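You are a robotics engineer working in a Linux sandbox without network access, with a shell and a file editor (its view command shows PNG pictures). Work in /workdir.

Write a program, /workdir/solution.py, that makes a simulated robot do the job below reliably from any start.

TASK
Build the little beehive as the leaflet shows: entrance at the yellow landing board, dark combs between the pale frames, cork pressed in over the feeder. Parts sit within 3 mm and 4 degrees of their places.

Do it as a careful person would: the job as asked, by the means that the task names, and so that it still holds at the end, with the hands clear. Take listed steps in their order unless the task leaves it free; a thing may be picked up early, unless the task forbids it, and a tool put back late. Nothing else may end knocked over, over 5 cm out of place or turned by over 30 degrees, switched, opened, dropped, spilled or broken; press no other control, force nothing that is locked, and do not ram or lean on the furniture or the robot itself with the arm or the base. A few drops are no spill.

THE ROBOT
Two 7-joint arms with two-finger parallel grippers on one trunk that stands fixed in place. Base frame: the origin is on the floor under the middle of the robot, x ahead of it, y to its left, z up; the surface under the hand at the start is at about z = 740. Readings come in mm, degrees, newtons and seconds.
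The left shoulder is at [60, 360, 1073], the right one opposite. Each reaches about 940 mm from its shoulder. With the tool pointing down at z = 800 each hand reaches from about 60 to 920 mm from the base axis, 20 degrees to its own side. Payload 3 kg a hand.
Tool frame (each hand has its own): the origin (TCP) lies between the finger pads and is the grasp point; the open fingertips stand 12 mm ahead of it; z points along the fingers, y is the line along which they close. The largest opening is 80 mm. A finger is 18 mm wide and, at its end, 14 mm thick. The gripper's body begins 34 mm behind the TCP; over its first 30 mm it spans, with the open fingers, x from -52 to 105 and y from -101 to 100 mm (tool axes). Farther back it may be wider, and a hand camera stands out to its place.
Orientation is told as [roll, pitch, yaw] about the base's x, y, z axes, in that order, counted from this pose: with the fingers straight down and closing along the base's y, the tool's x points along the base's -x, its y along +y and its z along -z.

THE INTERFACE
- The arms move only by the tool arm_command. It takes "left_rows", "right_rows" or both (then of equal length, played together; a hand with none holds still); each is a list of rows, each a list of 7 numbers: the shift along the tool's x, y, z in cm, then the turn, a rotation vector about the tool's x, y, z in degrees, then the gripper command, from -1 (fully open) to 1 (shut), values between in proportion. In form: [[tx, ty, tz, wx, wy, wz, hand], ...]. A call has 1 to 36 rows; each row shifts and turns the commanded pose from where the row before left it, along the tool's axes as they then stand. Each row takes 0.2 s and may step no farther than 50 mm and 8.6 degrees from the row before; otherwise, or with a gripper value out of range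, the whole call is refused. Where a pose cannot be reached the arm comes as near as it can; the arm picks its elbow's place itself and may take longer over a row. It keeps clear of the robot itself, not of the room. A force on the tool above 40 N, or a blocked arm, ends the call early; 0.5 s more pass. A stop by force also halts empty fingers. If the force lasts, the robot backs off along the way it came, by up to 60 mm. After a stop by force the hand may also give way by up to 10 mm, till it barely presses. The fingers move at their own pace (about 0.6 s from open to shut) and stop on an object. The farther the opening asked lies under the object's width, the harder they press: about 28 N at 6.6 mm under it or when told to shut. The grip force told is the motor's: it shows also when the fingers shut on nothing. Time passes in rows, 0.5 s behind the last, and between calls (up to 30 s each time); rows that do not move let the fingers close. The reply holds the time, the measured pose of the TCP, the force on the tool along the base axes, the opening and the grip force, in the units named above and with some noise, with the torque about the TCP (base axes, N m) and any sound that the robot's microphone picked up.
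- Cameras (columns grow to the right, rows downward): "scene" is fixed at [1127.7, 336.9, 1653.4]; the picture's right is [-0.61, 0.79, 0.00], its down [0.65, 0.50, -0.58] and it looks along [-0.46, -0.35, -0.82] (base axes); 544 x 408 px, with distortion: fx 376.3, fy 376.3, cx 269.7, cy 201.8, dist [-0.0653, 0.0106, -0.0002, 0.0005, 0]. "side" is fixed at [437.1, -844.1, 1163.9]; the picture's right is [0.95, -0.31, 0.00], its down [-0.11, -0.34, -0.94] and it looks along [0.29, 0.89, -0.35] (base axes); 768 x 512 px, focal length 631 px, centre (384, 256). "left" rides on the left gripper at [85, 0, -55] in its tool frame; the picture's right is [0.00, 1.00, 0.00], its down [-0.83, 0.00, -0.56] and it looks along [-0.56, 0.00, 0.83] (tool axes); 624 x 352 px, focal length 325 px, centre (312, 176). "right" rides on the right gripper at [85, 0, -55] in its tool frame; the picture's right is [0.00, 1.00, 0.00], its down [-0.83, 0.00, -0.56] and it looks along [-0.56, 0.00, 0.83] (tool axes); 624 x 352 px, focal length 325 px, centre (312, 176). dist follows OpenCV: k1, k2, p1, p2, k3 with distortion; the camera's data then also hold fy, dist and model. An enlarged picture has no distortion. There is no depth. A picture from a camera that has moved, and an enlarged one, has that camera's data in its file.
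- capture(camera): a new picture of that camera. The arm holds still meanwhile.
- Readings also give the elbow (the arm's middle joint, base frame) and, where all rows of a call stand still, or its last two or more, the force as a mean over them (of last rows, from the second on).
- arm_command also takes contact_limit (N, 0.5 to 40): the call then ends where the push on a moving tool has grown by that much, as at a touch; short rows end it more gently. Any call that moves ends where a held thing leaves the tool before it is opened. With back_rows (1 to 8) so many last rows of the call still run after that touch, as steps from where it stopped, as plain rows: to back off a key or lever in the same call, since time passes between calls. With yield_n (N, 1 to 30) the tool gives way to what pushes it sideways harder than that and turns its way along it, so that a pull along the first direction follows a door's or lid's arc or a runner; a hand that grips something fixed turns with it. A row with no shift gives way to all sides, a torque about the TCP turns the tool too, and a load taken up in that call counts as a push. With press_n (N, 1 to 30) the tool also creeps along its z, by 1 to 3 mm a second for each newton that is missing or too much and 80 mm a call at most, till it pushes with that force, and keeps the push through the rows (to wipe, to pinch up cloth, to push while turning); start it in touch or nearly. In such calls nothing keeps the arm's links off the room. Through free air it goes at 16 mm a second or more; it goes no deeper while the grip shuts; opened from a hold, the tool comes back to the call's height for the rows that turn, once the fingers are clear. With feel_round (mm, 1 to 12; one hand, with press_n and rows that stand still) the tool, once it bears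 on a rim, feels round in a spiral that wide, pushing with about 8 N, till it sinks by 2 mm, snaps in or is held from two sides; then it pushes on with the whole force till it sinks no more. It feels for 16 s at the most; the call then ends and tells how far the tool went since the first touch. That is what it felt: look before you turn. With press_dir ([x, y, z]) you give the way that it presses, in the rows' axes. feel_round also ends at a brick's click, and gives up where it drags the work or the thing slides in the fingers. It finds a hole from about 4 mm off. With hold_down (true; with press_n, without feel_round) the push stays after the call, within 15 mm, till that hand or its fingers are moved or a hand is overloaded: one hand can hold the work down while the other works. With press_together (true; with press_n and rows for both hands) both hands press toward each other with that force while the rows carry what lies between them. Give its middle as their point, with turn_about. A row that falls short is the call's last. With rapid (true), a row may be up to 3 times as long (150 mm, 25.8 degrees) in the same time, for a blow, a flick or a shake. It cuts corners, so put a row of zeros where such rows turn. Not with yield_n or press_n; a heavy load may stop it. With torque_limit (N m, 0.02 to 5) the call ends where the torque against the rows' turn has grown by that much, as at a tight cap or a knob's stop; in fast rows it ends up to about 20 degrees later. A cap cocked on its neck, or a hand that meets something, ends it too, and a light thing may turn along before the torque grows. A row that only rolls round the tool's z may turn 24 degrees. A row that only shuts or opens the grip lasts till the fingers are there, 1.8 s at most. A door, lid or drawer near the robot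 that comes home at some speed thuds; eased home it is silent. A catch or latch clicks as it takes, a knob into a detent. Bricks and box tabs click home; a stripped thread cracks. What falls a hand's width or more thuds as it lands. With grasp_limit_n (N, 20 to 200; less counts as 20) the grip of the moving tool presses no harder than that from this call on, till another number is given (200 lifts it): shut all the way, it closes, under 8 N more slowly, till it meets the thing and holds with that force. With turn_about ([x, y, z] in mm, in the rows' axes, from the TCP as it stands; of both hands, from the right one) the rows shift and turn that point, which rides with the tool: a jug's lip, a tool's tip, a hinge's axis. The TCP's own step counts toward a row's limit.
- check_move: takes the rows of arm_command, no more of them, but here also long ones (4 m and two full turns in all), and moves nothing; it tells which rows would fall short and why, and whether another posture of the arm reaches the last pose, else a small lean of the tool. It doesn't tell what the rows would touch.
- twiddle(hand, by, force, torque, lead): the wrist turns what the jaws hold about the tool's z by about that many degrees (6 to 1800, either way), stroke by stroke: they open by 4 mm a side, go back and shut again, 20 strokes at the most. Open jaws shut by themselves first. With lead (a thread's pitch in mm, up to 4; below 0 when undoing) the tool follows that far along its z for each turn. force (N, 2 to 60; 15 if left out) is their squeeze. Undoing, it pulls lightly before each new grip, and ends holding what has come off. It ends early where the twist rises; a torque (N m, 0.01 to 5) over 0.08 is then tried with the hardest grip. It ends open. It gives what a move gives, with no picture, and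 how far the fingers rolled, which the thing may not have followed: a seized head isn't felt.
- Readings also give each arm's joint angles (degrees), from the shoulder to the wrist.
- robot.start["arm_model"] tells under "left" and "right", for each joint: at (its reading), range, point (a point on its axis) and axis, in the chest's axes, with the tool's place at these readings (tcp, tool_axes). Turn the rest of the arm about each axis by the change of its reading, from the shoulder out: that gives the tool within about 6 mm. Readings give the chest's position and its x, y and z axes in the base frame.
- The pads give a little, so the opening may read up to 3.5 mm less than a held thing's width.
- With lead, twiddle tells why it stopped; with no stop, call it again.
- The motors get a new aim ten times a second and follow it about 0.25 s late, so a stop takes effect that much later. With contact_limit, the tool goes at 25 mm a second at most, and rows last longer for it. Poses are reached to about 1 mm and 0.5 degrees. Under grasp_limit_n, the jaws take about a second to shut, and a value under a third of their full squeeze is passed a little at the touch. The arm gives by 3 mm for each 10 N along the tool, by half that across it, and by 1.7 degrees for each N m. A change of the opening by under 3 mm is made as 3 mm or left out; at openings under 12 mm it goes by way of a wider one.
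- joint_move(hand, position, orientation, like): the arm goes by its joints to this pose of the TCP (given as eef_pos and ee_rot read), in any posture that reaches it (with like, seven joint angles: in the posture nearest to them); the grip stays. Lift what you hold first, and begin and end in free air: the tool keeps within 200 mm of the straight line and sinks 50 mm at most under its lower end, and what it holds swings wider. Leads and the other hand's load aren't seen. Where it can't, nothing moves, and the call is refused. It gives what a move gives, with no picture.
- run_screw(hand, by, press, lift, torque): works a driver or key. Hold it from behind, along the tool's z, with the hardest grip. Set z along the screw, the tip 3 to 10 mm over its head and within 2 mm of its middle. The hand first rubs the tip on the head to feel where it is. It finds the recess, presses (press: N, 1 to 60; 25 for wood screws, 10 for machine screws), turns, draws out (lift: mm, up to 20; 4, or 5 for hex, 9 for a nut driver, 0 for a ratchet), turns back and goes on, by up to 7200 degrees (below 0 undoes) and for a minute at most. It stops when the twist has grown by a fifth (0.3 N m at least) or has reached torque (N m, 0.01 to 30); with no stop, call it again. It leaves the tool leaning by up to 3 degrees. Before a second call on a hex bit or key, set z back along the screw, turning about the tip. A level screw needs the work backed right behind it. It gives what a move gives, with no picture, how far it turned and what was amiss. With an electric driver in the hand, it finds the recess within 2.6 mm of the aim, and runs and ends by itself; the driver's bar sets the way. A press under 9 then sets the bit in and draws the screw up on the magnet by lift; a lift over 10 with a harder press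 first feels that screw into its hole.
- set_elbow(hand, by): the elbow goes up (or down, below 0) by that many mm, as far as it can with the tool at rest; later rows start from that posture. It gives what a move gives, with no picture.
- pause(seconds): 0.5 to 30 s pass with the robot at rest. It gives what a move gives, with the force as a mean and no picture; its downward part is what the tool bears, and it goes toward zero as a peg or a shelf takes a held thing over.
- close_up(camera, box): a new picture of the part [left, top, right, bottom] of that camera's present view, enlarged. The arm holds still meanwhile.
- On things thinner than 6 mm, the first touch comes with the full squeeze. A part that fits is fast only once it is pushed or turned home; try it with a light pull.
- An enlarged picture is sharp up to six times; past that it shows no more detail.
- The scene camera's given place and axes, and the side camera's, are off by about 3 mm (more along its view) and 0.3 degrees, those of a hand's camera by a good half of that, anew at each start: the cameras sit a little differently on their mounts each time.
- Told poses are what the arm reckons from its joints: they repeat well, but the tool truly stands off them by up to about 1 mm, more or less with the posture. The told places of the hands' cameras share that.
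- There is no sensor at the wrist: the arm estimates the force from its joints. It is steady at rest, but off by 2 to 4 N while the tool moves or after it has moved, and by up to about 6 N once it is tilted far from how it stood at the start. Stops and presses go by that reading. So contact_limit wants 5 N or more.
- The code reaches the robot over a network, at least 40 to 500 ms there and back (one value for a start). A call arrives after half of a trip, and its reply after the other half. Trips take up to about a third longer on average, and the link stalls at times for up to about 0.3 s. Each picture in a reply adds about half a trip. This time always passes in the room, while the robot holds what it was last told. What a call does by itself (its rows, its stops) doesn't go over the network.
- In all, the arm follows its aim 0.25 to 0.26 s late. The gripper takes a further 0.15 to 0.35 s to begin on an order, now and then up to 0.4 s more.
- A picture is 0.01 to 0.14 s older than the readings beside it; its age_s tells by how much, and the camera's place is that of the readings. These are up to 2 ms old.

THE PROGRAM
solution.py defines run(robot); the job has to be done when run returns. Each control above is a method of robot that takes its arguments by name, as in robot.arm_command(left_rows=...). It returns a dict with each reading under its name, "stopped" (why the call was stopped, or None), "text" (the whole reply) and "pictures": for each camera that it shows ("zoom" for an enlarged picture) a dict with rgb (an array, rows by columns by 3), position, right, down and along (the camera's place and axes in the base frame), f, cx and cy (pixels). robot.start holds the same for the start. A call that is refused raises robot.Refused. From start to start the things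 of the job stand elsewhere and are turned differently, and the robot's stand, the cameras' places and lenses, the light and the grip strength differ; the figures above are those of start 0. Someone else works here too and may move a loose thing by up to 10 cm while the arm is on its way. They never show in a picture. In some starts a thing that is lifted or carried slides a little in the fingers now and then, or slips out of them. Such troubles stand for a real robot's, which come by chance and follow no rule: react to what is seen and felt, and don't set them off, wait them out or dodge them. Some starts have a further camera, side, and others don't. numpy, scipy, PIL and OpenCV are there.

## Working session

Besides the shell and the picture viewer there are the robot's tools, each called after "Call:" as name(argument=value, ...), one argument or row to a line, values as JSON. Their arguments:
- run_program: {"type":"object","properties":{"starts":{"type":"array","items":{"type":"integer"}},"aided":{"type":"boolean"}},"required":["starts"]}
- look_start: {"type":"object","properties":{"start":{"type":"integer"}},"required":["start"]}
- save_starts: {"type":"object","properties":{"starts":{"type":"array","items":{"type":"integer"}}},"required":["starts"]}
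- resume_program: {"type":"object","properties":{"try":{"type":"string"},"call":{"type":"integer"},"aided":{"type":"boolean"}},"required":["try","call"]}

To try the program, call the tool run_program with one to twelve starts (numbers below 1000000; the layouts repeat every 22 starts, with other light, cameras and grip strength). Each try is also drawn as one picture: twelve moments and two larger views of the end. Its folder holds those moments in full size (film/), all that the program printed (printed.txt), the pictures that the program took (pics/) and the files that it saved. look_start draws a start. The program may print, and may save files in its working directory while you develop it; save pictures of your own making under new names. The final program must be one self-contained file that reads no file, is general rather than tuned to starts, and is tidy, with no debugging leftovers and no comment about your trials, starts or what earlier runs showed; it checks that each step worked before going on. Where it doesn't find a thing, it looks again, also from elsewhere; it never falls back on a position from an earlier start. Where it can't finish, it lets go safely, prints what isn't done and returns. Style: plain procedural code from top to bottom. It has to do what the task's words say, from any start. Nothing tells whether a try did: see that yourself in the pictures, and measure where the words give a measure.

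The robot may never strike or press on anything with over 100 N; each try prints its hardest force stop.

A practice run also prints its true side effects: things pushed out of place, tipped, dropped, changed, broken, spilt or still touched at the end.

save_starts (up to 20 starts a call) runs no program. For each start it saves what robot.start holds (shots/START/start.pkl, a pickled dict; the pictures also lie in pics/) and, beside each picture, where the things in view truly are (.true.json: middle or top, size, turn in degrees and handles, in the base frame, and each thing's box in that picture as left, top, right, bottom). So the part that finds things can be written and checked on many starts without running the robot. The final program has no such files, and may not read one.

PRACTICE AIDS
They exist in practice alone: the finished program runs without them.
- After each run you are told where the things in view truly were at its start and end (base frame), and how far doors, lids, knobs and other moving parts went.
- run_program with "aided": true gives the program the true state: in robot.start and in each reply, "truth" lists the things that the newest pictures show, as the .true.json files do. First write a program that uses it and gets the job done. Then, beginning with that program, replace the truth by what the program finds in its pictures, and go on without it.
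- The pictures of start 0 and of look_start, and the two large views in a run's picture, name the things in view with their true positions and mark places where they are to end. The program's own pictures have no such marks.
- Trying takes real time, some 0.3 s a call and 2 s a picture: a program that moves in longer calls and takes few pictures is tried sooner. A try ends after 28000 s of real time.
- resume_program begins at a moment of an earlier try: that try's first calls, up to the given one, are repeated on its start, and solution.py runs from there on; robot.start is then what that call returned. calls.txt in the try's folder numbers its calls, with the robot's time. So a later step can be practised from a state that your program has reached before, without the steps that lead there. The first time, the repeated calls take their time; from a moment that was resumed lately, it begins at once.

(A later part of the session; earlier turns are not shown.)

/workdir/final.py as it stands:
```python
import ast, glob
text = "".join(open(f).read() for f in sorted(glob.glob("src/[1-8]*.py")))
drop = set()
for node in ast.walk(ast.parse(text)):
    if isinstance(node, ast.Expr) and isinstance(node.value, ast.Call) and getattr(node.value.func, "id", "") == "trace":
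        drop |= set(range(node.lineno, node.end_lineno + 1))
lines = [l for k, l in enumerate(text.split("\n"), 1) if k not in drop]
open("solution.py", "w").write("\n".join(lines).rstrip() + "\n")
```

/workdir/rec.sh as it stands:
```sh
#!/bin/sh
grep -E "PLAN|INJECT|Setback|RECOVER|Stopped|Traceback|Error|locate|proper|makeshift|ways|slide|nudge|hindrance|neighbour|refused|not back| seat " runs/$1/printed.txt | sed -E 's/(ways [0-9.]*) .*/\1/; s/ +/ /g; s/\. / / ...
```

Call:
resume_program(
  try="042_start66",
  call=333,
  aided=true,
)

```text
start 66: the program ran to its end; ended at 682 s after 24 calls; force stops 0; side effects: none; picture: runs/046_start66/film.png
truly, at the start (base frame, mm): hive floor middle [846.0, 10.0, 802.0], turned -96.0 degrees; long wall middle [729.0, 327.0, 802.0], turned 115.0 degrees; long wall middle [777.0, 349.0, 802.0], turned 115.0 degrees; entrance wall middle [638.0, 285.0, 802.0], turned -65.0 degrees; vent wall middle [685.0, 307.0, 802.0], turned -65.0 degrees; foundation frame middle [616.0, -391.0, 794.0], turned -5.0 degrees; comb frame middle [628.0, -241.0, 794.0], turned -5.0 degrees; comb frame middle [632.0, -191.0, 794.0], turned -5.0 degrees; foundation frame middle [620.0, -341.0, 794.0], turned -5.0 degrees; frame feeder middle [624.0, -291.0, 794.0], turned -5.0 degrees; inner cover middle [644.0, 11.0, 757.0], turned -82.0 degrees; hive roof middle [828.0, -302.0, 780.0], turned -90.0 degrees; cork middle [705.0, 164.0, 752.0], turned -85.0 degrees; slotted stand middle [624.0, -291.0, 754.0], turned -5.0 degrees; slotted stand middle [709.0, 318.0, 754.0], turned -65.0 degrees
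truly, at the end (base frame, mm): hive floor middle [649.0, -3.0, 802.0], turned -100.0 degrees; long wall middle [584.0, -12.0, 812.0], turned -100.0 degrees; entrance wall middle [662.0, 73.0, 812.0], turned -10.0 degrees; vent wall middle [630.0, -117.0, 812.0], turned -10.0 degrees; frame feeder middle [635.0, -85.0, 812.0], turned -10.0 degrees; inner cover middle [645.0, -21.0, 876.0], turned -100.0 degrees; hive roof middle [828.0, -302.0, 780.0], turned -90.0 degrees; cork middle [694.0, 95.0, 773.0], turned -101.0 degrees; slotted stand middle [709.0, 318.0, 754.0], turned -65.0 degrees
nf
#357 nudges inf
#357 nudges inf
#357 nudges inf
Stopped: the cork lies where it cannot be taken
```

```bash
cd /workdir && sh rec.sh $(ls runs | tail -1) 0 125 | grep -v "proper inf\|RECOVER\|[0-9] locate "
```

```text
#341 GOT 0 Setback
#343 INJECT cork [693 113 904.]
#351 TRUE locate [([694.0, 95.0, 773.0], 62, -101.0)] est [695 94 774.] 63
#357 TRUE locate [([694.0, 95.0, 773.0], 62, -101.0)] est [694 96 773.] 61
#357 makeshift 300
#357 hindrance None
#357 nudges inf
#357 nudges inf
#357 nudges inf
#357 nudges inf
#357 nudges inf
#357 nudges inf
Stopped: the cork lies where it cannot be taken
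```

```bash
cd /workdir && wc -l src/* && python3 final.py && wc -l solution.py && awk 'length>130{print FILENAME": "FNR": "length}' src/*
```

```text
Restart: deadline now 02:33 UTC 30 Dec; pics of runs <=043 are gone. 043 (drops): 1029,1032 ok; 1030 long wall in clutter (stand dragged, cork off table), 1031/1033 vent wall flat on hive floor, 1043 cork
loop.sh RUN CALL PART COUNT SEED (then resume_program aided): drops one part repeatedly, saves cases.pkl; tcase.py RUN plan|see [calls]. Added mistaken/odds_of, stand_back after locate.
    77 src/1_head.py
   221 src/2_shapes.py
   465 src/3_vision.py
   334 src/4_motion.py
   206 src/5_find.py
   110 src/6_take.py
   452 src/7_recover.py
   348 src/8_steps.py
   104 src/9_dev.py
  2317 total
2181 solution.py
src/2_shapes.py: 92: 135
src/2_shapes.py: 124: 136
src/2_shapes.py: 129: 135
src/2_shapes.py: 137: 133
src/3_vision.py: 186: 143
src/3_vision.py: 461: 134
src/5_find.py: 36: 136
src/7_recover.py: 32: 134
src/7_recover.py: 33: 132
src/7_recover.py: 110: 141
src/7_recover.py: 138: 134
src/7_recover.py: 171: 134
src/7_recover.py: 239: 136
src/8_steps.py: 103: 178
src/9_dev.py: 23: 139
src/9_dev.py: 66: 141
```

```bash
cd /workdir && cat src/1_head.py src/2_shapes.py
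```

```text
"""Builds the little beehive: walls, frames, inner cover, cork and roof, in the leaflet's order.

Parts are found by matching their edges and colours in the hand cameras' pictures. The hive
floor is first drawn near enough for an upright hand to reach all of it.
Lengths are in mm and angles in degrees; poses are 4 x 4 matrices in the base frame.
"""
import cv2
import numpy as np
from numpy.linalg import inv, norm
from scipy.spatial.transform import Rotation

TABLE = 740.0
TABLE_X, TABLE_Y = (530.0, 1280.0), (-700.0, 700.0)


# ---------------------------------------------------------------- poses

def pose(place=(0, 0, 0), roll=0.0, pitch=0.0, yaw=0.0):
    T = np.eye(4)
    T[:3, :3] = Rotation.from_euler("xyz", [roll, pitch, yaw], degrees=True).as_matrix()
    T[:3, 3] = place
    return T


def shift(x=0.0, y=0.0, z=0.0):
    return pose((x, y, z))


def shifts(steps):
    return twist(np.concatenate([steps, np.zeros_like(steps)], -1))


def turns(rotations):
    return twist(np.concatenate([np.zeros_like(rotations), rotations], -1))


def twist(step):
    """The pose(s) given by a shift and a rotation vector."""
    step = np.asarray(step, float)
    T = np.tile(np.eye(4), step.shape[:-1] + (1, 1))
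    T[..., :3, :3] = Rotation.from_rotvec(step[..., 3:].reshape(-1, 3), degrees=True).as_matrix().reshape(*T.shape[:-2], 3, 3)
    T[..., :3, 3] = step[..., :3]
    return T


def untwist(T):
    return np.r_[T[:3, 3], Rotation.from_matrix(T[:3, :3]).as_rotvec(degrees=True)]


def apart(A, B):
    """The distance and the angle between two poses."""
    step = untwist(inv(A) @ B)
    return norm(step[:3]), norm(step[3:])


def apply(T, points):
    return np.asarray(points, float) @ np.swapaxes(T[..., :3, :3], -1, -2) + (
        T[..., None, :3, 3] if T.ndim > 2 else T[:3, 3])


def heading(T):
    """How far a pose is turned about the vertical."""
    return np.degrees(np.arctan2(T[..., 1, 0] - T[..., 0, 1], T[..., 0, 0] + T[..., 1, 1]))


def angle_of(cosine):
    return np.degrees(np.arccos(np.clip(cosine, -1, 1)))


def wrap(angle, middle=0.0):
    return (angle - middle + 180) % 360 - 180 + middle


def grid(*axes):
    return np.stack(np.meshgrid(*axes, indexing="ij"), -1).reshape(-1, len(axes)).astype(float)


# ---------------------------------------------------------------- the parts' shapes

WOOD = (125, 105, 82)       # the table's red, green and blue; the parts' colours are given for the same light
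BLUE, YELLOW, GREEN, ORANGE = (114, 154, 170), (210, 174, 66), (94, 118, 93), (183, 132, 77)
PALE, WHITE, TAN, CORK = (225, 195, 141), (244, 241, 230), (168, 148, 107), (191, 149, 96)
BROWN, LEMON, SHADED_BLUE, BEECH = (123, 82, 57), (238, 210, 97), (83, 114, 128), (185, 140, 85)
WAX, HONEY, GREY, STRAW = (190, 160, 68), (128, 82, 44), (70, 70, 67), (211, 178, 87)
LIGHTS = np.array([(1.08, 1.08, 1.1), (0.83, 0.81, 0.79), (0.64, 0.6, 0.57), (0.47, 0.43, 0.39)])     # from bright to shaded


def prism(outline, low, high, axis=2):
    """An outline drawn out along an axis: its edges (top, bottom, sides) and bounding planes."""
    rings = np.zeros((2, len(outline), 3))
    rings[:, :, [k for k in range(3) if k != axis]] = outline
    rings[:, :, axis] = [[low], [high]]
    after = np.roll(rings, -1, axis=1)
    way = np.eye(3)[axis]
    normals = np.cross(after[0] - rings[0], way)
    normals /= norm(normals, axis=1, keepdims=True)
    normals *= np.sign(((rings[0] - rings[0].mean(0)) * normals).sum(1))[:, None]
    planes = np.r_[np.c_[normals, (normals * rings[0]).sum(1)], [[*way, high], [*-way, -low]]]
    return {"top": np.stack([rings[1], after[1]], 1), "bottom": np.stack([rings[0], after[0]], 1),
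            "sides": np.stack([rings[0], rings[1]], 1), "planes": planes}


def box(x, y, z):
    return prism([(x[0], y[0]), (x[1], y[0]), (x[1], y[1]), (x[0], y[1])], min(z), max(z))


def both(half):
    return -half, half


def ring(radius, x=0.0, sides=20):
    angles = np.arange(sides) * 2 * np.pi / sides
    return np.c_[x + radius * np.cos(angles), radius * np.sin(angles)]


def all_edges(pieces):
    return [piece[kind] for piece in pieces for kind in ("top", "bottom", "sides")]


def spots(colour, xs, ys, zs):
    return [(point, colour) for point in grid(xs, ys, zs)]


def painted(colour, *solids):
    return [{**solid, "colour": colour} for solid in solids]


def shape(edges, solids, coloured):
    """Points along the edges with their directions, the convex solids, and spots of known colour that show from above."""
    points, ways = [], []
    for a, b in np.concatenate(edges):
        count = max(1, round(0.8 * norm(b - a) ** 0.72))
        points += [a + (b - a) * (k + 0.5) / count for k in range(count)]
        ways += [(b - a) / norm(b - a)] * count
    corners = [solid["sides"].reshape(-1, 3) for solid in solids]
    return {"points": np.array(points), "ways": np.array(ways), "corners": corners,
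            "solids": [solid["planes"] for solid in solids], "paints": np.array([solid["colour"] for solid in solids]),
            "bounds": np.array([np.concatenate(corners).min(0), np.concatenate(corners).max(0)]),
            "spots": np.array([spot for spot, _ in coloured]), "colours": np.array([colour for _, colour in coloured])}


def floor_shape():
    """Origin under the middle of the box, x away from the landing board."""
    solids = painted(ORANGE, box(both(107), both(77), (9.5, 19))) + painted(YELLOW, box((-145, -107), both(45), (10.5, 18.5)))
    edges = all_edges(solids)
    post = np.array([(0, 0), (24, 0), (24, 5.9), (18, 5.9), (18, 16.1), (24, 16.1),
                     (24, 24), (16.1, 24), (16.1, 18), (5.9, 18), (5.9, 24), (0, 24)])
    cores = np.array([[(0, 18), (0, 18)], [(0, 24), (0, 5.9)], [(0, 5.9), (0, 24)], [(16.1, 24), (16.1, 24)]])
    for sx, sy in grid((-1, 1), (-1, 1)):
        outline = prism(((107, 77) - post) * (sx, sy), 19, 125)
        edges += [outline["top"], outline["sides"]]
        solids += painted(ORANGE, *(box(sx * (107 - x), sy * (77 - y), (0, 125)) for x, y in cores))
    return shape(edges, solids, spots(YELLOW, [-126], [0, -32, 32], [18.5])
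                 + spots(ORANGE, [-98, 98], [-68, 68], [125]) + spots(ORANGE, [-70, 0, 70], [-50, 50], [19]))


def long_wall_shape():
    """Origin in the middle of the top edge, as for all walls and frames; the rail is on the +y side."""
    solids = painted(BLUE, box(both(88.5), both(4.5), (-105, 0))) + painted(TAN, box(both(81.6), (4.5, 11.5), (-31, -19)))
    for k in range(6):
        a, b = max(-81.6, (k - 3) * 32 + 8.7), min(81.6, (k - 2) * 32 - 8.7)
        solids += painted(TAN, prism([(a, -19), (b, -19), (b, -12), (b - 3, -9), (a + 3, -9), (a, -12)], 4.5, 11.5, 1))
    return shape(all_edges(solids), solids, spots(BLUE, [0, -82, -55, -28, 28, 55, 82], [0], [0])
                 + spots(TAN, [-48, -16, 16, 48], [8.5], [-9]) + spots(SHADED_BLUE, [-64, -22, 22, 64], [-4.5], [-22]))


def entrance_wall_shape():
    outline = [(-58.5, 0), (58.5, 0), (58.5, -105), (22, -105), (22, -96), (-22, -96), (-22, -105), (-58.5, -105)]
    solids = painted(YELLOW, box(both(58.5), both(4.5), (-96, 0)), *(box((22 * s, 58.5 * s), both(4.5), (-105, -96)) for s in (-1, 1)))
    return shape(all_edges([prism(outline, -4.5, 4.5, 1)]), solids, spots(YELLOW, [0, -53, -35, -18, 18, 35, 53], [0], [0]))


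def vent_wall_shape():
    wall = painted(BLUE, box(both(58.5), both(4.5), (-105, 0)))
    grille = [prism([(-x, -46 - z), (x, -46 - z), (x, z - 46), (-x, z - 46)], -4.55, 4.55, 1) for x, z in ((30, 18), (27, 15))]
    return shape(all_edges(wall) + [piece[face] for piece in grille for face in ("top", "bottom")],
                 wall + painted(GREY, grille[0]), spots(BLUE, [0, -53, -35, -18, 18, 35, 53], [0], [0]))


def frame_shape(label, filling, half_depth):
    bars = painted(PALE, box(both(60.5), both(8), (-10, 0)), box((44, 50), both(7.8), (-89, -10)),
                   box((-50, -44), both(7.8), (-89, -10)), box(both(44), both(7.8), (-89, -83)))
    mark = painted(label, box(both(20), both(6), (-1, 0.05)))
    return shape(all_edges(bars) + [mark[0]["top"]], bars + mark + painted(filling, box(both(44), both(half_depth), (-83, -10))),
                 spots(label, [0, -14, -7, 7, 14], [0], [0]) + spots(PALE, [-54, -40, -27, 27, 40, 54], [0], [0]))


def feeder_shape():
    solids = painted(WHITE, box((20, 60.5), both(8), (-10, 0)), box((-60.5, -20), both(8), (-10, 0)),
                     box(both(49.5), both(12), (-89, -10)),
                     box(both(24), (8, 11.6), (-10, 0)), box(both(24), (-11.6, -8), (-10, 0)))
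    return shape(all_edges(solids), solids, spots(WHITE, [40, 54, 27, -27, -40, -54], [0], [0]))


def cover_shape():
    """Origin under the middle, x toward the hole."""
    plate, plug, hole = box(both(107), both(77), (6, 12)), box(both(82), both(60), (0, 6)), prism(ring(9.5, 64), -0.05, 12.05)
    neck, knob, crown = prism(ring(9), 12, 21), prism(ring(13), 21, 32), prism(ring(11), 32, 34)
    return shape(all_edges([plate]) + [knob["top"], knob["bottom"], hole["top"]],
                 painted(PALE, plate, plug) + painted(BROWN, neck, knob, crown) + painted(GREY, hole),
                 spots(BROWN, [0], [0], [34]) + spots(PALE, [-98, -35, 35, 98], [-68, 68], [12]) + spots(PALE, [-64], [0, -4, 4], [12]))


def cork_shape():
    head, shaft = prism(ring(15), 12.3, 24), prism(ring(9), 0, 12.3)
    return shape([head["top"], head["bottom"], shaft["bottom"]], painted(CORK, head, shaft), spots(CORK, [0, -8, 8], [0, -8, 8], [25]))


def roof_shape():
    """Origin under the middle, level with the skirt's lower edge, x along the ridge."""
    solids = painted(ORANGE, box(both(123.5), both(8), (63, 81)),
                     prism([(-86.2, 0), (86.2, 0), (86.2, 35.5), (0, 61), (-86.2, 35.5)], -116.4, 116.4, 0))
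    solids += painted(GREEN, *(prism([(0, 64.8), (s * 95, 36.9), (s * 95, 33), (0, 61)], -124, 124, 0) for s in (-1, 1)))
    return shape(all_edges(solids), solids, spots(ORANGE, [0, -112, 112], [0], [81]) + spots(GREEN, [-112, 0, 112], [-84, 84], [40]))


def stand_shape(width, length):
    solids = painted(BEECH, box(both(width / 2), both(length / 2), (0, 27)))
    return shape(all_edges(solids), solids, [])


def table_shape():
    """In the base frame."""
    solids = (painted(STRAW, box(TABLE_X, TABLE_Y, (TABLE - 30, TABLE - 0.1)))
              + painted(WOOD, box(np.add(TABLE_X, (35, -35)), np.add(TABLE_Y, (35, -35)), (TABLE - 1, TABLE))))
    return shape(all_edges(solids), solids, [])


SHAPES = {"floor": floor_shape(), "long wall": long_wall_shape(), "entrance wall": entrance_wall_shape(),
          "vent wall": vent_wall_shape(), "feeder": feeder_shape(), "comb": frame_shape(BROWN, HONEY, 6),
          "pale frame": frame_shape(LEMON, WAX, 2), "cover": cover_shape(), "cork": cork_shape(),
          "roof": roof_shape(), "wall stand": stand_shape(110, 200), "frame stand": stand_shape(80, 244), "table": table_shape()}
STANDS = ["wall stand", "frame stand"]

# How high over the table each part's origin is while the part waits (walls and frames in their stands).
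WAITING = {"floor": 0, "cover": 0, "cork": 0, "roof": 0, "long wall": 115, "entrance wall": 115,
           "vent wall": 115, "feeder": 99, "comb": 99, "pale frame": 99}


def kind(name):
    return name.rstrip("12 ")


def shape_of(name):
    return SHAPES[kind(name)]


def hidden(points, eye, solids):
    """Which of the points lie in or behind one of the solids, seen from the eye."""
    covered = np.zeros(len(points), bool)
    for planes in solids:
        out_point = points @ planes[:, :3].T - planes[:, 3] + 0.15
        out_eye = planes[:, :3] @ eye - planes[:, 3] + 0.15
        cut = out_point / np.where(out_point == out_eye, 1e-9, out_point - out_eye)
        enter = np.where(out_point > 0, np.where(out_eye > 0, 2, cut), 0).max(1)
        leave = np.where((out_point <= 0) & (out_eye > 0), cut, 1).min(1)
        covered |= enter < leave
    return covered


def first_hits(starts, ways, solids):
    """For rays: how far each goes till it meets one of the solids, which that is, and its normal there."""
    lengths, which, normals = np.full(len(ways), np.inf), np.zeros(len(ways), int), np.zeros((len(ways), 3))
    for k, planes in enumerate(solids):
        closing = -ways @ planes[:, :3].T
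        cuts = (starts @ planes[:, :3].T - planes[:, 3]) / np.where(closing == 0, 1e-9, closing)
        entries = np.where(closing >= 0, cuts, -np.inf)
        enter, leave = entries.max(1), np.where(closing < 0, cuts, np.inf).min(1)
        hit = (0 < enter) & (enter < np.minimum(leave, lengths))
        lengths[hit], which[hit], normals[hit] = enter[hit], k, planes[entries[hit].argmax(1), :3]
    return lengths, which, normals


def skin_of(model, dice, count=240):
    """Evenly spread points of a part's surface, their normals, and the solids that they lie on."""
    aims, ways = dice.uniform(*model["bounds"], (9000, 3)), Rotation.random(9000, dice).apply((1, 0, 0))
    lengths, which, normals = first_hits(aims - 400 * ways, ways, model["solids"])
    hit = lengths < np.inf
    points = aims[hit] + (lengths[hit, None] - 400) * ways[hit]
    traits = np.c_[points, 0.1 * np.ptp(model["bounds"], axis=0).max() * normals[hit]]
    chosen, distances = [], np.full(len(points), np.inf)
    for _ in range(count):
        chosen.append(distances.argmax())
        distances = np.minimum(distances, norm(traits - traits[chosen[-1]], axis=1))
    return points[chosen], normals[hit][chosen], which[hit][chosen]


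def hand_solids(opening):
    """Fingers, gripper and wrist, in the tool's axes."""
    half = opening / 2 + 0.5
    fingers = [box(both(x), (s * half, s * (half + y)), z) for s in (-1, 1)
               for x, y, z in ((10, 14.5, (-9, 13)), (12, 28, (-36, -9)))]
    return [solid["planes"] for solid in fingers + [box(both(32), both(103), (-115, -34)), box(both(48), both(48), (-340, -115))]]


CAMERA_SOLIDS = [box((68, 106), both(18), (-88, -50))["planes"], box((30, 80), both(8), (-112, -66))["planes"]]
```

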